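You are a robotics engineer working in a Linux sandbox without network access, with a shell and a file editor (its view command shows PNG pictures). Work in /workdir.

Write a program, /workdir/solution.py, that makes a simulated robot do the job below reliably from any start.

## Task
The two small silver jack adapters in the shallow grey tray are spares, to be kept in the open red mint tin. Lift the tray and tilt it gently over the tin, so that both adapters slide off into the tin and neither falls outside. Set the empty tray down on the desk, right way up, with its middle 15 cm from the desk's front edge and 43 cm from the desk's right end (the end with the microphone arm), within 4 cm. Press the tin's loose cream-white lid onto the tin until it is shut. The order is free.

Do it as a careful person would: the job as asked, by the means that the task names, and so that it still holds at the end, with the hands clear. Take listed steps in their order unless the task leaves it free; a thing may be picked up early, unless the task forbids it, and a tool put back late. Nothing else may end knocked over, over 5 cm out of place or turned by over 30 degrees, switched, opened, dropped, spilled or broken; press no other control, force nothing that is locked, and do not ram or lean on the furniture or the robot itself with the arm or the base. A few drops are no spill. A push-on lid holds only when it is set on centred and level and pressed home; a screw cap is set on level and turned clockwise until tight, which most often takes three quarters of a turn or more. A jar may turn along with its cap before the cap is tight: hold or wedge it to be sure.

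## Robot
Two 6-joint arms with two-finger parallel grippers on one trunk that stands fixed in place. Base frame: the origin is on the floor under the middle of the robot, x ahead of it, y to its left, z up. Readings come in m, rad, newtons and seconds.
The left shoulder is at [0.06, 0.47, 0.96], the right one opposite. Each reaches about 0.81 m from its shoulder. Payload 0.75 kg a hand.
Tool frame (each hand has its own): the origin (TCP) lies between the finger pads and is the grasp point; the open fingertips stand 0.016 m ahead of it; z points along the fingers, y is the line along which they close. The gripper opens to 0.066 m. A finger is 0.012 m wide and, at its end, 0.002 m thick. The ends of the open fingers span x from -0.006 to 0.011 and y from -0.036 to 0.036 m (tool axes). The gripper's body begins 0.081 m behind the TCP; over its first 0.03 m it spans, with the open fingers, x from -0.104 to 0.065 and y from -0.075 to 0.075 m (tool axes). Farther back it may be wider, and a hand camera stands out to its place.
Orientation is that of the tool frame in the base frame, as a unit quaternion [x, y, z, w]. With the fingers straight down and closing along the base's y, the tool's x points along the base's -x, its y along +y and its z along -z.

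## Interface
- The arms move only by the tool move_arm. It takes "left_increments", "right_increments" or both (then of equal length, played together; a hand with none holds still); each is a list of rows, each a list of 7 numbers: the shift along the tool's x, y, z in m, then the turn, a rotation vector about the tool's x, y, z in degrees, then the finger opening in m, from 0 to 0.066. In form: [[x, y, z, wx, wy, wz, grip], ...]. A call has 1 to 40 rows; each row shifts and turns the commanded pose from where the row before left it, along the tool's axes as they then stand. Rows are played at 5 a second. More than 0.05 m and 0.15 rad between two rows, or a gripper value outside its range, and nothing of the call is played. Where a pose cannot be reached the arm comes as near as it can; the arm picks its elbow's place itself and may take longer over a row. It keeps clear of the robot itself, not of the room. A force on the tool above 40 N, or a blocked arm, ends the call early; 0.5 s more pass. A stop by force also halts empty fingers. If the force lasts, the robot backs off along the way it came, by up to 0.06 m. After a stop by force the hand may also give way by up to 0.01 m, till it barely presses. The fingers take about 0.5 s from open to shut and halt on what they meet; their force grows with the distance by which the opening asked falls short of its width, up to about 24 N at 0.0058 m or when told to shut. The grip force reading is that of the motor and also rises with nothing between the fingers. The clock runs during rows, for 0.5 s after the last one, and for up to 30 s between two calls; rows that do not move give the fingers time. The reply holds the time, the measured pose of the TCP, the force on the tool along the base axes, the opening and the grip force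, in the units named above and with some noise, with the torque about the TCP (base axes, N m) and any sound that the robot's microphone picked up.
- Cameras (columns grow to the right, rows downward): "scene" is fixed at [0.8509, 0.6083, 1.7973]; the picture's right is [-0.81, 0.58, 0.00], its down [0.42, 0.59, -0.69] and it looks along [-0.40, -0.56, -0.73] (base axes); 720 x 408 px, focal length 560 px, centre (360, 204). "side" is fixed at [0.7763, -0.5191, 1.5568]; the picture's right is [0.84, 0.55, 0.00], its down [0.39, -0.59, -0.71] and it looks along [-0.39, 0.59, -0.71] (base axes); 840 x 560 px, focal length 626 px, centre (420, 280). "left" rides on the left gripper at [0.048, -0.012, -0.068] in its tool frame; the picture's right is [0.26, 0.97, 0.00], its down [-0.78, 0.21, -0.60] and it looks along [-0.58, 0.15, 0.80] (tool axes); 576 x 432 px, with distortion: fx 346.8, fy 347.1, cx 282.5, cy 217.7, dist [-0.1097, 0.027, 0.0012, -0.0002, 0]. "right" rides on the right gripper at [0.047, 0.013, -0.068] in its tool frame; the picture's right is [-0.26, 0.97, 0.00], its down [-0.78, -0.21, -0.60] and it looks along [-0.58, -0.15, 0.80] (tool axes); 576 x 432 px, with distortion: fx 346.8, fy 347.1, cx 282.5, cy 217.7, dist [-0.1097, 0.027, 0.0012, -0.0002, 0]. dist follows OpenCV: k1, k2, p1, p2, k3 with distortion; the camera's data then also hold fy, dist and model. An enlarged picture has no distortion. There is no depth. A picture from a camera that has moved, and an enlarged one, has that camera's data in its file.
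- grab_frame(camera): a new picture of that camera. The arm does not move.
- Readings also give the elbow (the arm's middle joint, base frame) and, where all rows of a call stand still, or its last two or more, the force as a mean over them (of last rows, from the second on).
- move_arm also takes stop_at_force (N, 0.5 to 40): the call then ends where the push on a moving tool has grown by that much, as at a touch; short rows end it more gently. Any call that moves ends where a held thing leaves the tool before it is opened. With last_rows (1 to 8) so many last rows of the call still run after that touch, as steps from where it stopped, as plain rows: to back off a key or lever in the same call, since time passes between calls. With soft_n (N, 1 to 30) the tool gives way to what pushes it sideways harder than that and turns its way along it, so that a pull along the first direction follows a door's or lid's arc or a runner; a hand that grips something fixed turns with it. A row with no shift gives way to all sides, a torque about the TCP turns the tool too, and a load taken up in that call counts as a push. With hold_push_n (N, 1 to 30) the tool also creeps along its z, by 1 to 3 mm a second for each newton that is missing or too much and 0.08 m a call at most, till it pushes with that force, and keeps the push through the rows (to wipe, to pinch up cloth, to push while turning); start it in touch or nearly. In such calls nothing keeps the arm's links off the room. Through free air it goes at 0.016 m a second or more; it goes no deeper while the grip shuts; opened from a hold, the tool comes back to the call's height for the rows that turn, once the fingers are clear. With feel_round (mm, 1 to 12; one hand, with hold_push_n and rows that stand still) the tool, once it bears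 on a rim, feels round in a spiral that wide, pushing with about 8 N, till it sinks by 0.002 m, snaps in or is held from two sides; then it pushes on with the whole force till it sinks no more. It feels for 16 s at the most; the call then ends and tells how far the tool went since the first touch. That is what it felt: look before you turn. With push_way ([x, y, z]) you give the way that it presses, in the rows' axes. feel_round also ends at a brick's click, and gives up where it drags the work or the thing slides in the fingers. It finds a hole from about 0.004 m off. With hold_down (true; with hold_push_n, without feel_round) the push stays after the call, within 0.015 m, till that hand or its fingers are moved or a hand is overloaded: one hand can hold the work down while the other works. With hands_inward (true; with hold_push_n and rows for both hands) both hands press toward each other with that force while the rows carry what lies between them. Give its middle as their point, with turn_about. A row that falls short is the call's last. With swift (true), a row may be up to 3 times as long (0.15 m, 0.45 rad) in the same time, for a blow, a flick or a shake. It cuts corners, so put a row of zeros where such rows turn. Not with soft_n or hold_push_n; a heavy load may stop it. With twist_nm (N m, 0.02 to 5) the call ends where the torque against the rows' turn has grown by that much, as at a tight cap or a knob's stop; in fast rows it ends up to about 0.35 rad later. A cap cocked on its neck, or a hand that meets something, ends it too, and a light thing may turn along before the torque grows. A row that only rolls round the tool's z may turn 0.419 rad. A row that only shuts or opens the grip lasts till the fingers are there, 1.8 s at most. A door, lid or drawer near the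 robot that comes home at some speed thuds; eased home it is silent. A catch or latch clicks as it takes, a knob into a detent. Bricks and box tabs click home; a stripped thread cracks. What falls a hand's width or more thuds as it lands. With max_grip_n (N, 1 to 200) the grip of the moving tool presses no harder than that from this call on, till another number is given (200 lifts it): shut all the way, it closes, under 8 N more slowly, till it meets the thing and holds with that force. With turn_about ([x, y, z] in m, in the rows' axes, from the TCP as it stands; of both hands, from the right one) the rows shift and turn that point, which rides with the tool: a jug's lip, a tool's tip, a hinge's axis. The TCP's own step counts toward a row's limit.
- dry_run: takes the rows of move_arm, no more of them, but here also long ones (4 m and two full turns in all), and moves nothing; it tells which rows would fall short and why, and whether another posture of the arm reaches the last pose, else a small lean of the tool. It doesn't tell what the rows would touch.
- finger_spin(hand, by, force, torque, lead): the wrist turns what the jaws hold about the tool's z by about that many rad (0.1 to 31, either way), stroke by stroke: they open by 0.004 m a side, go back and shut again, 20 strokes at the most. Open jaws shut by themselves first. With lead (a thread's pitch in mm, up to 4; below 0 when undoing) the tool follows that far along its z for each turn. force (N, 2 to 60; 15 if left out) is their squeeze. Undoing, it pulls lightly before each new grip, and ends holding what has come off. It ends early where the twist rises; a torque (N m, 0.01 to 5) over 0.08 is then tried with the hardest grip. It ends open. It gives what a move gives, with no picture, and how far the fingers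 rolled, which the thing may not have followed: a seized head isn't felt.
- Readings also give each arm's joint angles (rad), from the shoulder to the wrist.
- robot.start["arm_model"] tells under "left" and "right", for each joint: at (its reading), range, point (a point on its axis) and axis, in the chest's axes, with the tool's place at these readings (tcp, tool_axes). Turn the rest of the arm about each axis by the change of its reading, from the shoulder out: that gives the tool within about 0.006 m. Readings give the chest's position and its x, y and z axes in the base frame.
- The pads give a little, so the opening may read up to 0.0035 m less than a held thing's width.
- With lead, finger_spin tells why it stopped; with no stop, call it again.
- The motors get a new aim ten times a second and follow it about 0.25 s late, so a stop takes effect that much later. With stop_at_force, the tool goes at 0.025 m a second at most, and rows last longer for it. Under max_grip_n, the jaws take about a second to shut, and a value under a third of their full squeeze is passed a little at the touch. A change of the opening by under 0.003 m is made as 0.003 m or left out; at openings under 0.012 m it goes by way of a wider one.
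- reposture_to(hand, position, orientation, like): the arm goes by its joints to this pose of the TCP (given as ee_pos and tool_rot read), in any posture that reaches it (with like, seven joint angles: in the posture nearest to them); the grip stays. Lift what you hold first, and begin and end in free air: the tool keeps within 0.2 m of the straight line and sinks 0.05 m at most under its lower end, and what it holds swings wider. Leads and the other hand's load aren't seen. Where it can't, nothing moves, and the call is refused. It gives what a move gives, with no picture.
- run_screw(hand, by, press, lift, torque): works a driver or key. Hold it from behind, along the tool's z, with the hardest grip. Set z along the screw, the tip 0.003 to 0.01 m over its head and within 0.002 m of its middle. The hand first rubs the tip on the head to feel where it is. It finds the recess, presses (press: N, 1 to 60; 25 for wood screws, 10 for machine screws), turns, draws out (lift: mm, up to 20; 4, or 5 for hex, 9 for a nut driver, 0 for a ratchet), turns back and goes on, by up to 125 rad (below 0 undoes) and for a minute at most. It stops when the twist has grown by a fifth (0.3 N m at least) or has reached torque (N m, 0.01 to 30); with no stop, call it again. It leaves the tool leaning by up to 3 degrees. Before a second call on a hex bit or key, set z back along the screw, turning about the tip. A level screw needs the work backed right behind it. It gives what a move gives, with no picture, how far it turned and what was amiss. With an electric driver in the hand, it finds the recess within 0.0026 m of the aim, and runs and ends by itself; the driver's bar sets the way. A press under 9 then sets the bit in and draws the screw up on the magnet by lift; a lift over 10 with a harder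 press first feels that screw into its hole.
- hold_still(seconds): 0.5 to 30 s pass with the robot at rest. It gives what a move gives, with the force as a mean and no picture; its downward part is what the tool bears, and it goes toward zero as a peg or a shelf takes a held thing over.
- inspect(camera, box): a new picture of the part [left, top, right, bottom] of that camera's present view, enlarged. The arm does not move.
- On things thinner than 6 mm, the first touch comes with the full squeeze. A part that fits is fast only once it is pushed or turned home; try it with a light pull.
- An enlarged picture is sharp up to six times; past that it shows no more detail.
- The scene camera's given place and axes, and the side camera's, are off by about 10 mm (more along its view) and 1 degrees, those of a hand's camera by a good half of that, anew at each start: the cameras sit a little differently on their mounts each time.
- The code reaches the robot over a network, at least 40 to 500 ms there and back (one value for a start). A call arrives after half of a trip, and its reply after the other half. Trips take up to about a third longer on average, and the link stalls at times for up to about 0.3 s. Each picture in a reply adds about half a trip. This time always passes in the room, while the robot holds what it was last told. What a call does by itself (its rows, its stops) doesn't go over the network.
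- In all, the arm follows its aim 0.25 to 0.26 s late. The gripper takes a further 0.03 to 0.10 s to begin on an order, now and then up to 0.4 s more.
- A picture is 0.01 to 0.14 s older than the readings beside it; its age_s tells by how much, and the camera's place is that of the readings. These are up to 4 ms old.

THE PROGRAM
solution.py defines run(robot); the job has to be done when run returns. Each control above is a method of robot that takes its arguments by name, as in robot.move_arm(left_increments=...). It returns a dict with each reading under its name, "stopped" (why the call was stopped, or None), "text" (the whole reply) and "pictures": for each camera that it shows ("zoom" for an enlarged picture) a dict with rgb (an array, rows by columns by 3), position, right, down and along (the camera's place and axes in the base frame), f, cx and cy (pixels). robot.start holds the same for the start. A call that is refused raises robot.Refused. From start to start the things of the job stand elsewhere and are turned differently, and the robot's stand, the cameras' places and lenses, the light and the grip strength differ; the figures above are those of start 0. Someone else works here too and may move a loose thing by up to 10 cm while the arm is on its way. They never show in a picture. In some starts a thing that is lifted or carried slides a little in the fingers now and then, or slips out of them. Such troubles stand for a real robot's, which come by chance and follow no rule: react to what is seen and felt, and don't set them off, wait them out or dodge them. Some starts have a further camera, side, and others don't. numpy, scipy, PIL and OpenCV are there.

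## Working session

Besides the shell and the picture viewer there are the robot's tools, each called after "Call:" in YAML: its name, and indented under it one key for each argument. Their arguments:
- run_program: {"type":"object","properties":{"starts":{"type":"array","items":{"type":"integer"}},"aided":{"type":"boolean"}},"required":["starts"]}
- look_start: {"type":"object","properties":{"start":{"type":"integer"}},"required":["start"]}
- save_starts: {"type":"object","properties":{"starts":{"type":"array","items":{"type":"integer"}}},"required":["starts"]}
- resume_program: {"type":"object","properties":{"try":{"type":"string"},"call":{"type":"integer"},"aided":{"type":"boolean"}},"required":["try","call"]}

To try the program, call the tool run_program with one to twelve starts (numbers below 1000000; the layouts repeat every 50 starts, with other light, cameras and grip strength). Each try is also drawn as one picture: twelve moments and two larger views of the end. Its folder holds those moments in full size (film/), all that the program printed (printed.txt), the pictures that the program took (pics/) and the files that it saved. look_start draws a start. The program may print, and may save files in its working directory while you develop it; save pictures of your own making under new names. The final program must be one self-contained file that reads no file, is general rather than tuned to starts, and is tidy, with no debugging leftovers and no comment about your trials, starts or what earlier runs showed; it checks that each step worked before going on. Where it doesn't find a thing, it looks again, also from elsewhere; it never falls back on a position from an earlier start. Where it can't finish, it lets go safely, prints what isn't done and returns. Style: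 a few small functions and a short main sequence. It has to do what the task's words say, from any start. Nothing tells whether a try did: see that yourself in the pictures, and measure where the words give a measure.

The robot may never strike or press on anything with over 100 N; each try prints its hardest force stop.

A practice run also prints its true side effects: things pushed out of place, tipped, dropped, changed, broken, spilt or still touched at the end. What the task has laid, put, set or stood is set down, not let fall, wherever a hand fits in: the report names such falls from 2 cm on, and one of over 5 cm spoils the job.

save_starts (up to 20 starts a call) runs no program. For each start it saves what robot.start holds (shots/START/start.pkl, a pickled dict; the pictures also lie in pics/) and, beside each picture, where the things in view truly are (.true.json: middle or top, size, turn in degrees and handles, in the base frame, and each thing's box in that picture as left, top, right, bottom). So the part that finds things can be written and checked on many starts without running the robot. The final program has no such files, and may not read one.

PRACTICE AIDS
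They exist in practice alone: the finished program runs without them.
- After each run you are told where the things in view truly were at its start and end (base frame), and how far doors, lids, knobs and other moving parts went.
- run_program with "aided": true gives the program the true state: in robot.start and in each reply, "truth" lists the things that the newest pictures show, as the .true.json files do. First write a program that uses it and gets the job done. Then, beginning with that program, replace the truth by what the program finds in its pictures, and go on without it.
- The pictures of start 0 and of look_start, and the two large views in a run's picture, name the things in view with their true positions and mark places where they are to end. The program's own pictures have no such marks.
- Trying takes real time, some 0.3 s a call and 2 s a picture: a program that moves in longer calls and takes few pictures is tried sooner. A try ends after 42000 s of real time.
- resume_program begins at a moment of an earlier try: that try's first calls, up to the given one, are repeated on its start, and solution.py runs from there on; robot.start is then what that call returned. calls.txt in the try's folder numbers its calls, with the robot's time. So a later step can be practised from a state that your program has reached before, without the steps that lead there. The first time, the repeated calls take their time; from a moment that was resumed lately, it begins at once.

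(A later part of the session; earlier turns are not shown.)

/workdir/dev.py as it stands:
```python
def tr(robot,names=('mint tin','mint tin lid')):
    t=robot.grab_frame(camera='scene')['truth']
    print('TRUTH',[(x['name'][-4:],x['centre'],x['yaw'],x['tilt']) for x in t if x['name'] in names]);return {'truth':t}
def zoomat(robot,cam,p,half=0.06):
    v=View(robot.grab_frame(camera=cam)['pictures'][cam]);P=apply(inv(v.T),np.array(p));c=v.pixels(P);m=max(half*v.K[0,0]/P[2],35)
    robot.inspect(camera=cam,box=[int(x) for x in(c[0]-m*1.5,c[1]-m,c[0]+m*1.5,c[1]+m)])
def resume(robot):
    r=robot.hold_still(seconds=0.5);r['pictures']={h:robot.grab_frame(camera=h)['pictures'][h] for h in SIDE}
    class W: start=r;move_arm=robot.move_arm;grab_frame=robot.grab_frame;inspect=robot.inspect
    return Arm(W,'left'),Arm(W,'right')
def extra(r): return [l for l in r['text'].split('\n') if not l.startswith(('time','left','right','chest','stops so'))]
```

Call:
run_program:
  starts: [1,3,8,28,15,31]
  aided: true

```text
start 1: the program ran to its end; ended at 389 s after 338 calls; force stops 0; side effects: none; picture: runs/039_start1/film.png
truly, at the start (base frame, m): badge blank tray middle [0.5, -0.13, 0.807], turned -90.0 degrees; mint tin middle [0.579, 0.003, 0.835], turned 19.0 degrees; jack adapter middle [0.5, -0.146, 0.809], turned -90.0 degrees; jack adapter middle [0.509, -0.121, 0.809], turned -90.0 degrees; studio desk top [0.52, 0.04, 0.8], turned -90.0 degrees; microphone boom middle [0.522, -0.286, 1.223], turned to 45.0 degrees (shut -5.0, open 45.0); mint tin lid middle [0.5, 0.15, 0.806], turned -90.0 degrees
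truly, at the end (base frame, m): badge blank tray middle [0.487, -0.242, 0.807], turned -114.0 degrees; mint tin middle [0.577, 0.006, 0.835], turned 20.0 degrees; jack adapter middle [0.578, 0.016, 0.808], turned 10.0 degrees; jack adapter middle [0.585, -0.001, 0.808], turned 13.0 degrees; studio desk top [0.52, 0.04, 0.8], turned -90.0 degrees; headphones middle [0.521, 0.394, 0.842], turned -70.0 degrees; microphone arm middle [0.394, -0.579, 0.965], turned to -20.0 degrees (shut -20.0, open 80.0); computer mouse middle [0.44, -0.43, 0.679], turned -98.0 degrees; microphone boom middle [0.522, -0.286, 1.223], turned to 45.0 degrees (shut -5.0, open 45.0); right arrow key middle [0.367, -0.041, 0.678], slid to -0.0 (shut 0.0, open 0.002); down arrow key middle [0.367, -0.022, 0.678], slid to -0.0 (shut 0.0, open 0.002); up arrow key middle [0.387, -0.022, 0.678], slid to -0.0 (shut 0.0, open 0.002); left arrow key middle [0.367, -0.002, 0.678], slid to -0.0 (shut 0.0, open 0.002); computer keyboard middle [0.409, 0.12, 0.667], turned -90.0 degrees; slash key middle [0.392, 0.084, 0.678], slid to -0.0 (shut 0.0, open 0.002); headphone lead middle [0.496, 0.573, 0.808]
truly, parts that move: microphone boom turns from -5 (shut) to 45 (open) degrees: 45 at the start, 45 to 45 on the way, 45 at the end; microphone arm turns from -20 (shut) to 80 (open) degrees: -20 at the start, -20 to -20 on the way, -20 at the end; function key slides from 0 (shut) to 2 (open) mm: -0 at the start, -0 to -0 on the way, -0 at the end; space bar slides from 0 (shut) to 2 (open) mm: -0 at the start, -0 to -0 on the way, -0 at the end; left alt key slides from 0 (shut) to 2 (open) mm: -0 at the start, -0 to -0 on the way, -0 at the end; left control key slides from 0 (shut) to 2 (open) mm: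 -0 at the start, -0 to -0 on the way, -0 at the end; right alt key slides from 0 (shut) to 2 (open) mm: -0 at the start, -0 to -0 on the way, -0 at the end; slash key slides from 0 (shut) to 2 (open) mm: -0 at the start, -0 to -0 on the way, -0 at the end
The job is done.

start 3: the program ran to its end; ended at 438 s after 350 calls; force stops 0; side effects: none; picture: runs/039_start3/film.png
truly, at the start (base frame, m): badge blank tray middle [0.45, -0.13, 0.807], turned -90.0 degrees; mint tin middle [0.351, 0.049, 0.835], turned 151.0 degrees; jack adapter middle [0.45, -0.146, 0.809], turned -90.0 degrees; jack adapter middle [0.459, -0.121, 0.809], turned -90.0 degrees; studio desk top [0.47, 0.04, 0.8], turned -90.0 degrees; microphone boom middle [0.472, -0.286, 1.223], turned to 45.0 degrees (shut -5.0, open 45.0); mint tin lid middle [0.45, 0.15, 0.806], turned -90.0 degrees; headphones middle [0.471, 0.394, 0.842], turned -70.0 degrees; gate pedal footswitch middle [0.616, -0.142, 0.847], slid to -0.0 (shut 0.0, open 0.004)
truly, at the end (base frame, m): badge blank tray middle [0.428, -0.237, 0.807], turned -119.0 degrees; mint tin middle [0.417, -0.014, 0.835], turned 151.0 degrees; jack adapter middle [0.407, -0.024, 0.808], turned 153.0 degrees; jack adapter middle [0.409, -0.015, 0.808], turned 154.0 degrees; studio desk top [0.47, 0.04, 0.8], turned -90.0 degrees; headphones middle [0.471, 0.394, 0.842], turned -70.0 degrees; microphone arm middle [0.344, -0.579, 0.965], turned to -20.0 degrees (shut -20.0, open 80.0); mint tin lid middle [0.417, -0.014, 0.876], turned -30.0 degrees; microphone boom middle [0.472, -0.286, 1.223], turned to 45.0 degrees (shut -5.0, open 45.0); computer mouse middle [0.39, -0.43, 0.679], turned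 -98.0 degrees; right arrow key middle [0.317, -0.041, 0.678], slid to -0.0 (shut 0.0, open 0.002); down arrow key middle [0.317, -0.022, 0.678], slid to -0.0 (shut 0.0, open 0.002); headphone lead middle [0.446, 0.573, 0.808]; up arrow key middle [0.337, -0.022, 0.678], slid to -0.0 (shut 0.0, open 0.002); computer keyboard middle [0.359, 0.12, 0.667], turned -90.0 degrees; left arrow key middle [0.317, -0.002, 0.678], slid to -0.0 (shut 0.0, open 0.002)
truly, parts that move: microphone boom turns from -5 (shut) to 45 (open) degrees: 45 at the start, 45 to 45 on the way, 45 at the end; gate pedal footswitch slides from 0 (shut) to 4 (open) mm: -0 at the start, -0 to -0 on the way, -0 at the end; microphone arm turns from -20 (shut) to 80 (open) degrees: -20 at the start, -20 to -20 on the way, -20 at the end; function key slides from 0 (shut) to 2 (open) mm: -0 at the start, -0 to -0 on the way, -0 at the end; v key slides from 0 (shut) to 2 (open) mm: -0 at the start, -0 to -0 on the way, -0 at the end; c key slides from 0 (shut) to 2 (open) mm: -0 at the start, -0 to -0 on the way, -0 at the end; left alt key slides from 0 (shut) to 2 (open) mm: -0 at the start, -0 to -0 on the way, -0 at the end; space bar slides from 0 (shut) to 2 (open) mm: -0 at the start, -0 to -0 on the way, -0 at the end
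Trouble: the tin is not seen where it should be.
The job is done.

start 8: the program ran to its end; ended at 483 s after 240 calls; force stops 0; side effects: blank tray was dropped, not set down; picture: runs/039_start8/film.png
truly, at the start (base frame, m): badge blank tray middle [0.4, -0.13, 0.807], turned -90.0 degrees; mint tin middle [0.53, 0.101, 0.835], turned 176.0 degrees; jack adapter middle [0.4, -0.146, 0.809], turned -90.0 degrees; jack adapter middle [0.409, -0.121, 0.809], turned -90.0 degrees; studio desk top [0.42, 0.04, 0.8], turned -90.0 degrees; microphone boom middle [0.422, -0.286, 1.223], turned to 45.0 degrees (shut -5.0, open 45.0); mint tin lid middle [0.4, 0.15, 0.806], turned -90.0 degrees; gate pedal footswitch middle [0.566, -0.142, 0.847], slid to -0.0 (shut 0.0, open 0.004); headphones middle [0.421, 0.395, 0.842], turned -70.0 degrees; chorus pedal footswitch middle [0.596, -0.067, 0.847], slid to -0.0 (shut 0.0, open 0.004); preamp power switch middle [0.632, -0.239, 0.911], turned to 38.0 degrees (shut 0.0, open 38.0); gate pedal middle [0.6, -0.145, 0.82], turned -95.0 degrees
truly, at the end (base frame, m): badge blank tray middle [0.397, -0.38, 0.807], turned -119.0 degrees; mint tin middle [0.431, 0.006, 0.835], turned 84.0 degrees; jack adapter middle [0.43, -0.368, 0.808], turned -84.0 degrees; jack adapter middle [0.329, -0.288, 0.804], turned -103.0 degrees; studio desk top [0.42, 0.04, 0.8], turned -90.0 degrees; headphones middle [0.421, 0.395, 0.842], turned -70.0 degrees; microphone arm middle [0.295, -0.579, 0.965], turned to -20.0 degrees (shut -20.0, open 80.0); mint tin lid middle [0.4, 0.15, 0.806], turned -90.0 degrees; microphone boom middle [0.422, -0.286, 1.223], turned to 45.0 degrees (shut -5.0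, open 45.0); headphone lead middle [0.395, 0.573, 0.808]; right arrow key middle [0.267, -0.041, 0.678], slid to -0.0 (shut 0.0, open 0.002); gate pedal footswitch middle [0.566, -0.142, 0.847], slid to -0.0 (shut 0.0, open 0.004); down arrow key middle [0.267, -0.022, 0.678], slid to -0.0 (shut 0.0, open 0.002); computer keyboard middle [0.309, 0.12, 0.667], turned -90.0 degrees; left arrow key middle [0.267, -0.002, 0.678], slid to -0.0 (shut 0.0, open 0.002); preamp phantom switch middle [0.632, -0.285, 0.902], turned to -0.0 degrees (shut 0.0, open 38.0)
truly, parts that move: microphone boom turns from -5 (shut) to 45 (open) degrees: 45 at the start, 45 to 45 on the way, 45 at the end; gate pedal footswitch slides from 0 (shut) to 4 (open) mm: -0 at the start, -0 to -0 on the way, -0 at the end; chorus pedal footswitch slides from 0 (shut) to 4 (open) mm: -0 at the start, -0 to -0 on the way, -0 at the end; preamp power switch turns from 0 (shut) to 38 (open) degrees: 38 at the start, 38 to 38 on the way, 38 at the end; microphone arm turns from -20 (shut) to 80 (open) degrees: -20 at the start, -20 to -20 on the way, -20 at the end; monitor controller mono switch turns from 0 (shut) to 38 (open) degrees: -0 at the start, -0 to -0 on the way, -0 at the end; function key slides from 0 (shut) to 2 (open) mm: -0 at the start, -0 to -0 on the way, -0 at the end; left alt key slides from 0 (shut) to 2 (open) mm: -0 at the start, -0 to -0 on the way, -0 at the end
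Trouble: the right arm has stopped in row 1 (right hand): the held thing left the tool; the commanded pose is now the measured one.
Trouble: the tray and the edges of the desk are not seen together.
Trouble: the tray and the edges of the desk are not seen together.
Trouble: the tray and the edges of the desk are not seen together.
Trouble: the tray and the edges of the desk are not seen together.
Trouble: the tray and the edges of the desk are not seen together.
Trouble: the tray and the edges of the desk are not seen together.
Trouble: the tray and the edges of the desk are not seen together.
Trouble: the tray and the edges of the desk are not seen together.
Trouble: the tray and the edges of the desk are not seen together.
Not done: pouring the adapters into the tin, setting the tray down at its goal, shutting the tin, putting the tin back, seeing both adapters in the tin.

start 28: the program ran to its end; ended at 402 s after 339 calls; force stops 0; side effects: none; picture: runs/039_start28/film.png
truly, at the start (base frame, m): badge blank tray middle [0.5, -0.13, 0.807], turned -90.0 degrees; mint tin middle [0.595, 0.12, 0.835], turned -8.0 degrees; jack adapter middle [0.5, -0.146, 0.809], turned -90.0 degrees; jack adapter middle [0.509, -0.121, 0.809], turned -90.0 degrees; studio desk top [0.52, 0.04, 0.8], turned -90.0 degrees; microphone boom middle [0.522, -0.286, 1.223], turned to 45.0 degrees (shut -5.0, open 45.0); mint tin lid middle [0.5, 0.15, 0.806], turned -90.0 degrees; headphones middle [0.521, 0.395, 0.842], turned -70.0 degrees
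truly, at the end (base frame, m): badge blank tray middle [0.479, -0.223, 0.807], turned -114.0 degrees; mint tin middle [0.589, 0.113, 0.835], turned -8.0 degrees; jack adapter middle [0.583, 0.107, 0.808], turned 179.0 degrees; jack adapter middle [0.587, 0.121, 0.808], turned -167.0 degrees; studio desk top [0.52, 0.04, 0.8], turned -90.0 degrees; headphones middle [0.521, 0.395, 0.842], turned -70.0 degrees; microphone arm middle [0.395, -0.579, 0.965], turned to -20.0 degrees (shut -20.0, open 80.0); microphone boom middle [0.522, -0.286, 1.223], turned to 45.0 degrees (shut -5.0, open 45.0); computer mouse middle [0.44, -0.43, 0.679], turned -98.0 degrees; right arrow key middle [0.367, -0.041, 0.678], slid to -0.0 (shut 0.0, open 0.002); down arrow key middle [0.367, -0.022, 0.678], slid to -0.0 (shut 0.0, open 0.002); mint tin lid middle [0.589, 0.113, 0.876], turned -7.0 degrees; up arrow key middle [0.387, -0.022, 0.678], slid to -0.0 (shut 0.0, open 0.002); computer keyboard middle [0.409, 0.12, 0.667], turned -90.0 degrees; left arrow key middle [0.367, -0.002, 0.678], slid to -0.0 (shut 0.0, open 0.002); headphone lead middle [0.495, 0.573, 0.808]
truly, parts that move: microphone boom turns from -5 (shut) to 45 (open) degrees: 45 at the start, 45 to 45 on the way, 45 at the end; microphone arm turns from -20 (shut) to 80 (open) degrees: -20 at the start, -20 to -20 on the way, -20 at the end; function key slides from 0 (shut) to 2 (open) mm: -0 at the start, -0 to -0 on the way, -0 at the end; space bar slides from 0 (shut) to 2 (open) mm: -0 at the start, -0 to -0 on the way, -0 at the end; left alt key slides from 0 (shut) to 2 (open) mm: -0 at the start, -0 to -0 on the way, -0 at the end; left control key slides from 0 (shut) to 2 (open) mm: -0 at the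 start, -0 to -0 on the way, -0 at the end; full stop key slides from 0 (shut) to 2 (open) mm: -0 at the start, -0 to -0 on the way, -0 at the end; right alt key slides from 0 (shut) to 2 (open) mm: -0 at the start, -0 to -0 on the way, -0 at the end
The job is done.

start 15: the program ran to its end; ended at 445 s after 374 calls; force stops 0; side effects: none; picture: runs/039_start15/film.png
truly, at the start (base frame, m): badge blank tray middle [0.45, -0.08, 0.807], turned -90.0 degrees; mint tin middle [0.55, -0.004, 0.835], turned -3.0 degrees; jack adapter middle [0.45, -0.096, 0.809], turned -90.0 degrees; jack adapter middle [0.459, -0.071, 0.809], turned -90.0 degrees; studio desk top [0.47, 0.09, 0.8], turned -90.0 degrees; microphone boom middle [0.472, -0.236, 1.223], turned to 45.0 degrees (shut -5.0, open 45.0); mint tin lid middle [0.45, 0.2, 0.806], turned -90.0 degrees; microphone arm middle [0.344, -0.529, 0.965], turned to -20.0 degrees (shut -20.0, open 80.0); gate pedal footswitch middle [0.616, -0.092, 0.847], slid to -0.0 (shut 0.0, open 0.004)
truly, at the end (base frame, m): badge blank tray middle [0.443, -0.194, 0.807], turned -115.0 degrees; mint tin middle [0.543, -0.011, 0.835], turned -15.0 degrees; jack adapter middle [0.542, -0.017, 0.808], turned 166.0 degrees; jack adapter middle [0.541, -0.027, 0.808], turned 165.0 degrees; studio desk top [0.47, 0.09, 0.8], turned -90.0 degrees; microphone arm middle [0.344, -0.529, 0.965], turned to -20.0 degrees (shut -20.0, open 80.0); headphones middle [0.471, 0.444, 0.842], turned -70.0 degrees; computer mouse middle [0.39, -0.38, 0.679], turned -98.0 degrees; microphone boom middle [0.472, -0.236, 1.223], turned to 45.0 degrees (shut -5.0, open 45.0); computer keyboard middle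 [0.359, 0.17, 0.667], turned -90.0 degrees; vocal microphone lead middle [0.498, -0.558, 0.824]; mint tin lid middle [0.543, -0.011, 0.876], turned -14.0 degrees; headphone lead middle [0.446, 0.623, 0.808]
truly, parts that move: microphone boom turns from -5 (shut) to 45 (open) degrees: 45 at the start, 45 to 45 on the way, 45 at the end; microphone arm turns from -20 (shut) to 80 (open) degrees: -20 at the start, -20 to -20 on the way, -20 at the end; gate pedal footswitch slides from 0 (shut) to 4 (open) mm: -0 at the start, -0 to -0 on the way, -0 at the end; space bar slides from 0 (shut) to 2 (open) mm: -0 at the start, -0 to -0 on the way, -0 at the end; n key slides from 0 (shut) to 2 (open) mm: -0 at the start, -0 to -0 on the way, -0 at the end; right alt key slides from 0 (shut) to 2 (open) mm: -0 at the start, -0 to -0 on the way, -0 at the end; function key slides from 0 (shut) to 2 (open) mm: -0 at the start, -0 to -0 on the way, -0 at the end; x key slides from 0 (shut) to 2 (open) mm: -0 at the start, -0 to -0 on the way, -0 at the end
The job is done.

start 31: the program ran to its end; ended at 393 s after 352 calls; force stops 0; side effects: none; picture: runs/039_start31/film.png
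truly, at the start (base frame, m): badge blank tray middle [0.5, -0.18, 0.807], turned -90.0 degrees; mint tin middle [0.582, 0.093, 0.835], turned -54.0 degrees; jack adapter middle [0.5, -0.196, 0.809], turned -90.0 degrees; jack adapter middle [0.509, -0.171, 0.809], turned -90.0 degrees; studio desk top [0.52, -0.01, 0.8], turned -90.0 degrees; microphone boom middle [0.522, -0.336, 1.223], turned to 45.0 degrees (shut -5.0, open 45.0); mint tin lid middle [0.5, 0.1, 0.806], turned -90.0 degrees; headphones middle [0.521, 0.344, 0.842], turned -70.0 degrees
truly, at the end (base frame, m): badge blank tray middle [0.485, -0.297, 0.807], turned -116.0 degrees; mint tin middle [0.582, 0.089, 0.835], turned -55.0 degrees; jack adapter middle [0.587, 0.098, 0.808], turned 122.0 degrees; jack adapter middle [0.572, 0.085, 0.808], turned 116.0 degrees; studio desk top [0.52, -0.01, 0.8], turned -90.0 degrees; headphones middle [0.521, 0.344, 0.842], turned -70.0 degrees; right arrow key middle [0.367, -0.091, 0.678], slid to -0.0 (shut 0.0, open 0.002); microphone arm middle [0.394, -0.629, 0.965], turned to -20.0 degrees (shut -20.0, open 80.0); down arrow key middle [0.367, -0.072, 0.678], slid to -0.0 (shut 0.0, open 0.002); up arrow key middle [0.387, -0.072, 0.678], slid to -0.0 (shut 0.0, open 0.002); headphone lead middle [0.496, 0.523, 0.808]; microphone boom middle [0.522, -0.336, 1.223], turned to 45.0 degrees (shut -5.0, open 45.0); computer mouse middle [0.44, -0.48, 0.679], turned -98.0 degrees; mint tin lid middle [0.582, 0.089, 0.876], turned -54.0 degrees; enter key middle [0.412, -0.013, 0.678], slid to -0.0 (shut 0.0, open 0.002)
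truly, parts that move: microphone boom turns from -5 (shut) to 45 (open) degrees: 45 at the start, 45 to 45 on the way, 45 at the end; left alt key slides from 0 (shut) to 2 (open) mm: -0 at the start, -0 to -0 on the way, -0 at the end; function key slides from 0 (shut) to 2 (open) mm: -0 at the start, -0 to -0 on the way, -0 at the end; left control key slides from 0 (shut) to 2 (open) mm: -0 at the start, -0 to -0 on the way, -0 at the end; space bar slides from 0 (shut) to 2 (open) mm: -0 at the start, -0 to -0 on the way, -0 at the end; right alt key slides from 0 (shut) to 2 (open) mm: -0 at the start, -0 to -0 on the way, -0 at the end; slash key slides from 0 (shut) to 2 (open) mm: -0 at the start, -0 to -0 on the way, -0 at the end; right arrow key slides from 0 (shut) to 2 (open) mm: -0 at the start, -0 to -0 on the way, -0 at the end
The job is done.
```

```bash
cd /workdir; ls; ls runs | tail -20; wc -l src/*.py; cat mk.sh
```

```text
cal.pkl
core.py
dev.py
ed.py
exp1.py
exp2.py
exp3.py
exp4.py
kin.py
kin0.py
lay.py
lib.py
libdev.py
marks.pkl
mk.sh
moves.txt
pick.py
pics
poursim.py
runs
scan.py
sheet.py
shots
show.py
showlog.py
solution.py
src
src_v1
src_v2
src_v3
start0
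t1.py
t10.py
t11.py
t12.py
t13.py
t14.py
t15.py
t16.py
t17.py
t18.py
t19.py
t2.py
t20.py
t21.py
t22.py
t23.py
t24.py
t25.py
t26.py
t27.py
t28.py
t29.py
t3.py
t30.py
t31.py
t32.py
t33.py
t34.py
t35.py
t36.py
t37.py
t38.py
t38b.py
t39.py
t4.py
t40.py
t41.py
t42.py
t43.py
t44.py
t45.py
t46.py
t47.py
t48.py
t49.py
t5.py
t50.py
t51.py
t52.py
t53.py
t54.py
t55.py
t56.py
t57.py
t58.py
t59.py
t6.py
t60.py
t7.py
t8.py
t9.py
tab.py
trace.txt
v
vis.py
036_start18
036_start20
036_start25
036_start39
037_start0
037_start18
037_start20
037_start25
037_start38
037_start39
038_start0
038_start25
038_start38
038_start39
039_start1
039_start15
039_start28
039_start3
039_start31
039_start8
  103 src/a_geometry.py
  272 src/b_vision.py
  236 src/c_arm.py
  147 src/d_steps.py
   33 src/dev.py
  347 src/e_job.py
   14 src/exp10.py
   12 src/exp11.py
   38 src/exp12.py
   13 src/exp5.py
   10 src/exp6.py
   27 src/exp7.py
   28 src/exp8.py
   16 src/exp9.py
   81 src/log.py
 1377 total
#!/bin/bash
cd /workdir; cat src/[a-z]_*.py > lib.py
if [ -n "$1" ]; then cat lib.py src/dev.py src/$1.py > solution.py; else cp lib.py solution.py; fi
cat lib.py src/dev.py > libdev.py
python3 -c "import solution"
```

```bash
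cd /workdir; cat src/a_geometry.py src/c_arm.py
```

```text
"""Pour two jack adapters from a tray into a tin, set the tray down and shut the tin.

Poses are 4 x 4 matrices in the base frame, lengths are in metres and angles in degrees.
A thing's frame lies in the middle of its underside, with x along its length.
"""
from collections import namedtuple
from contextlib import suppress
from functools import partial
from itertools import product

import cv2
import numpy as np
from numpy.linalg import inv, norm
from scipy.ndimage import gaussian_filter1d
from scipy.spatial.distance import cdist
from scipy.spatial.transform import Rotation


class Trouble(Exception):
    """A step did not work."""


# ---------------------------------------------------------------- poses

def frame(rotation=np.eye(3), position=(0, 0, 0)):
    T = np.eye(4)
    T[:3, :3], T[:3, 3] = rotation, position
    return T


def shift(x=0.0, y=0.0, z=0.0):
    return frame(position=(x, y, z))


def turn(axis, degrees):
    i, j = {'x': (1, 2), 'y': (2, 0), 'z': (0, 1)}[axis]
    c, s, T = np.cos(np.radians(degrees)), np.sin(np.radians(degrees)), np.eye(4)
    T[i, i], T[i, j], T[j, i], T[j, j] = c, -s, s, c
    return T


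def twist(vector):
    """The pose of a shift and a rotation vector (rad), given as six numbers."""
    return frame(Rotation.from_rotvec(vector[3:]).as_matrix(), vector[:3])


def apply(T, points):
    return np.asarray(points) @ T[:3, :3].T + T[:3, 3]


def rotation_vector(T):
    return Rotation.from_matrix(T[:3, :3]).as_rotvec()


def heading(T):
    return np.degrees(np.arctan2(T[1, 0], T[0, 0]))


def tilt(T):
    return np.degrees(np.arccos(min(T[2, 2], 1)))


def level(T):
    return shift(*T[:3, 3]) @ turn('z', heading(T))


def apart(A, B):
    return norm((A - B)[:2, 3])


def facing(T, like):
    """T or T turned by half a turn, whichever heads more like the other pose."""
    return T if T[:2, 0] @ like[:2, 0] >= 0 else T @ turn('z', 180)


def reread(goal, before, now):
    """A goal shifted by the gap between two readings of a thing, unless that has been moved."""
    return shift(*(now - before)[:3, 3]) @ goal if apart(before, now) < 0.045 else goal


def hand(x, y, z, yaw=0, lean=0):
    """A tool pose with the fingers down, their tips leaning toward the heading yaw."""
    return shift(x, y, z) @ turn('z', yaw) @ turn('y', 180 - lean)


def pinch(x, y, z, yaw, lean):
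    """Like hand, for the point between the pads' ends."""
    return hand(x, y, z, yaw, lean) @ shift(z=-0.012)


def hover(T):
    """The tool pose from which a grasp is begun and to which the hand withdraws."""
    return shift(z=0.035) @ T @ shift(z=-0.02)


def between(A, B, stride):
    """Poses from A (left out) to B, at most a stride apart; a radian counts as 0.22 m."""
    way, swing = (B - A)[:3, 3], rotation_vector(inv(A) @ B)
    count = int(max(norm(way), 0.22 * norm(swing)) / stride) + 1
    return [shift(*way * t) @ A @ twist(np.r_[0, 0, 0, swing * t])
            for t in np.arange(1, count + 1) / count]


# ---------------------------------------------------------------- moving

OPEN = 0.066
LIFT = shift(z=0.025)
SIGN = {'left': -1, 'right': 1}
STRAIGHT = 49  # the elbow's angle below which the arm is hard to steer
# How far at least each joint's command leads it while its angle falls, and while it rises.
FRICTION = np.array([[-0.05, -1.7, -0.3, 0, -0.1, 0], [0.1, 0.5, 0.3, 0, 0.1, 0]])


def shoulder(side):
    return np.array([0.06, -0.47 * SIGN[side], 0.96])


def tool_pose(side, q):
    return (shift(*shoulder(side)) @ turn('z', q[0]) @ turn('y', q[1]) @ shift(0.0596, 0, 0.3)
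            @ turn('y', q[2]) @ shift(z=0.3) @ turn('z', q[3]) @ turn('y', q[4])
            @ turn('z', q[5]) @ shift(z=0.2))


def joint_angles(side, T):
    """The joint angles of a tool pose, with the elbow up and the wrist bent down."""
    wrist = apply(T, (0, 0, -0.2)) - shoulder(side)
    upper, offset = np.hypot(0.0596, 0.3), np.arctan2(0.0596, 0.3)
    bend = np.arccos(np.clip((wrist @ wrist - upper ** 2 - 0.09) / (0.6 * upper), -1, 1))
    lift = (np.arctan2(norm(wrist[:2]), wrist[2]) - offset
            - np.arctan2(0.3 * np.sin(bend), upper + 0.3 * np.cos(bend)))
    arm = np.degrees([np.arctan2(wrist[1], wrist[0]), lift, bend + offset])
    M = (turn('z', arm[0]) @ turn('y', arm[1] + arm[2])).T @ T
    return np.r_[arm, np.degrees([np.arctan2(M[1, 2], M[0, 2]), np.arccos(np.clip(M[2, 2], -1, 1)),
                                  np.arctan2(M[2, 1], -M[2, 0])])]


def forearm(side, T):
    """Points along the forearm and the wrist at a tool pose."""
    q = joint_angles(side, T)
    elbow = apply(turn('z', q[0]) @ turn('y', q[1]), (0.0596, 0, 0.3)) + shoulder(side)
    wrist, palm = apply(T, [(0, 0, -0.2), (0, 0, -0.1)])
    return np.r_[np.linspace(elbow, wrist, 12), np.linspace(wrist, palm, 4)]


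def stretch(side, *poses):
    """A cost for a straight elbow on a way through the poses; inf if they are out of range."""
    way = [poses[0]] + [T for A, B in zip(poses, poses[1:]) for T in between(A, B, 0.04)]
    q = np.array([joint_angles(side, T) for T in way])
    inside = (q > [-160, -95, 37, -160, 14, -160]) & (q < [160, 66, 170, 160, 120, 160])
    if inside.all() and np.all(np.abs(np.diff(q, axis=0)) < 60):
        return max(62 - q[:, 2].min(), 0) + 3 * max(STRAIGHT - q[:, 2].min(), 0)
    return np.inf


class Arm:
    """One arm with its gripper and its camera."""

    def __init__(self, robot, side):
        self.robot, self.side, self.reading = robot, side, robot.start
        self.command, self.opening, self.trail, self.low = self.pose, OPEN, [], False
        self.lens = Picture(robot.start['pictures'][side])
        self.mount = self.given_mount = inv(self.pose) @ self.lens.pose

    @property
    def pose(self):
        return frame(Rotation.from_quat(self.reading[self.side + '_tool_rot']).as_matrix(),
                     self.reading[self.side + '_ee_pos'])

    @property
    def width(self):
        return self.reading[self.side + '_width']

    @property
    def joints(self):
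        return joint_angles(self.side, self.pose)

    @property
    def lag(self):
        return joint_angles(self.side, self.command) - self.joints

    @property
    def holding(self):
        return bool(self.trail) and self.width > 0.001

    def play(self, way, rest):
        """Command the poses of a way, then rest for some rows. Returns why it stopped early."""
        rows = []
        for T in way:
            step, self.command = inv(self.command) @ T, T
            rows.append([*step[:3, 3], *np.degrees(rotation_vector(step)), self.opening])
        rows = np.array(rows + [[0] * 6 + [self.opening]] * rest).tolist()
        for k in range(0, len(rows), 40):
            self.reading = self.robot.move_arm(**{self.side + '_increments': rows[k:k + 40]})
            if self.reading['stopped']:
                self.command = self.pose
                return self.reading['stopped']
        return None

    def move(self, goal=None, speed=0.12, rest=1):
        """Move in a straight line. With a straight elbow, friction alone can read as a blow."""
        for _ in range(3):
            stop = self.play([] if goal is None else between(self.command, goal, speed / 5), rest)
            if not stop:
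                return
            if 'force' not in stop or self.joints[2] > STRAIGHT:
                break
        raise Trouble(f'the {self.side} arm has {stop}')

    def nudge(self, goal, speed=0.06):
        """Move to a goal nearby, commanding beyond it what the joints lose to sag and friction."""
        aim, lag = joint_angles(self.side, goal), self.lag
        lag = np.where(aim < self.joints - 0.12, np.minimum(lag, FRICTION[0]), lag)
        lag = np.where(aim > self.joints + 0.12, np.maximum(lag, FRICTION[1]), lag)
        self.move(tool_pose(self.side, aim + lag), speed=speed, rest=0)

    def follow(self, *poses):
        """Carry what the hand holds through the poses, and remember them for the way back."""
        for pose in poses:
            self.nudge(pose, speed=0.08)
            self.trail.append(pose)

    def settle(self, goal, within=0.0015, height=0.003):
        """Nudge the tool until it is read at the goal."""
        for _ in range(6):
            if (apart(goal, self.pose) < within and abs((goal - self.pose)[2, 3]) < height
                    and norm(rotation_vector(inv(self.pose) @ goal)) < 0.01 + 7 * within):
                break
            self.nudge(goal)

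    def sink(self, line, step):
        """Nudge the tool a step down the vertical through a pose. Returns how far it went."""
        height = self.pose[2, 3]
        self.nudge(shift(z=height - step - line[2, 3]) @ line)
        return height - self.pose[2, 3]

    def touch_down(self, goal, within=0.0015):
        """Come down on a goal whose height is roughly known, until the tool rests lightly."""
        self.low, commands, sunk = True, [], []
        self.settle(shift(z=0.017) @ goal, within, height=0.005)
        while self.pose[2, 3] > goal[2, 3] - 0.03 and len(sunk) < 20:
            commands.append(self.command)
            sunk.append(self.sink(goal, 0.004))
            early = max((self.pose - goal)[2, 3] - 0.006, 0)  # friction stalls it too
            if len(sunk) > 1 and sum(sunk[-2:]) < 0.003 and self.lag[1] > 1.15 + 60 * early:
                return self.move(commands[-2], rest=0)
        raise Trouble(f'the {self.side} hand feels nothing to rest on')

    def press(self, force):
        """Push straight down on what the tool rests on, until the force reads so high."""
        command, pose = self.command, self.pose
        with suppress(Trouble):  # a stop by force is a full press too
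            for _ in range(10):
                if self.reading[self.side + '_contact_force'][2] < force:
                    self.sink(pose, 0.008)
            self.move(rest=2)
            self.move(command, speed=0.06, rest=0)

    def set_fingers(self, opening):
        self.opening = opening
        self.move(rest=4)

    def grip(self, width):
        """Shut the fingers on a thing of a known width."""
        self.low = True
        self.set_fingers(0)
        if not 0.88 * width - 0.001 < self.width < 1.08 * width + 0.003:
            raise Trouble(f'the {self.side} hand has missed its grasp')
        self.trail = [self.pose]

    def lift(self, height=0.025):
        self.settle(shift(z=height) @ self.pose, within=0.005, height=0.005)
        self.move()

    def put(self, goal, within=0.004):
        """Set down what the hand holds and withdraw. Returns the pose in which it let go."""
        self.touch_down(goal, within)
        rest, self.trail = self.pose, []
        self.set_fingers(min(self.width + 0.025, OPEN))
        self.settle(shift(z=0.03) @ rest, within=0.004, height=0.008)
        self.move(hover(rest))
        self.low = False
        return rest

    def let_go(self):
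        """Take what the hand holds back the way it came and set it down; lift an empty hand."""
        if self.holding:
            for pose in [self.pose, *self.trail[::-1]]:
                self.nudge(LIFT @ pose, speed=0.08)
            self.put(self.trail[0])
        elif self.low and self.pose[2, 3] < 0.95:
            self.set_fingers(min(self.width + 0.025, OPEN))
            self.nudge(hover(self.pose))
        self.trail, self.low = [], False

    def look(self, shape=None, at=None, margin=0.02):
        """A picture from the hand's camera: all of its view, or enlarged on a shape at a pose."""
        if shape is None:
            data = self.robot.grab_frame(camera=self.side)['pictures'][self.side]
        else:
            self.lens.pose = self.pose @ self.mount
            pixels, size = self.lens.project(apply(at, shape.hulls[0])), self.lens.rgb.shape[1::-1]
            half = (np.ptp(pixels, axis=0) / 2 + margin * self.lens.scale(at)) / size
            half = np.multiply(size, np.clip(half.max(), 0.09, 0.5))
            middle = np.clip((pixels.min(0) + pixels.max(0)) / 2, half, size - half)
            box = [int(x) for x in (*(middle - half), *(middle + half))]
            data = self.robot.inspect(camera=self.side, box=box)['pictures']['zoom']
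        picture = Picture(data)
        picture.pose = picture.pose @ inv(self.given_mount) @ self.mount
        return picture

    def calibrate(self, poses):
        """Find how the camera truly sits on the hand, from the open fingers in its picture."""
        self.opening = OPEN
        for pose in poses:
            self.move(pose, rest=2)
            picture, edges = self.look(), finger_edges(self.width)
            image = picture.colour(darkness)
            _, tool = max(search(picture, image, edges, self.pose, 0.014, 0.002), key=lambda s: s[0])
            tool, seen = refine(picture, image, lambda T: edges, tool, 0.001,
                                (0.005, 0.005, 0.008, 0.006, 0.006, 0.008))
            if seen > 0.7:
                self.mount = inv(tool) @ picture.pose
                return
        raise Trouble(f'the {self.side} camera does not make out its fingers')

    def viewpoint(self, T):
        """The pose from which the camera sees a thing from close by, clear of the fingers."""
        x, y, _ = T[:3, 3] - shoulder(self.side)
        tool = hand(0, 0, 0, np.degrees(np.arctan2(y, x)), np.interp(np.hypot(x, y), (0.66, 0.78), (20, 35)))
        return shift(*(T[:3, 3] - apply(tool @ self.mount, (0, -0.035, 0.24)))) @ tool

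    def aimed(self, eye, target):
        """The pose that puts the camera at eye, with the target in the middle of its picture."""
        x, y, z = np.subtract(target, eye)
        camera = (shift(*eye) @ turn('z', np.degrees(np.arctan2(y, x)))
                  @ turn('y', np.degrees(np.arctan2(np.hypot(x, y), z))) @ turn('z', 90))
        return camera @ inv(self.mount)
```

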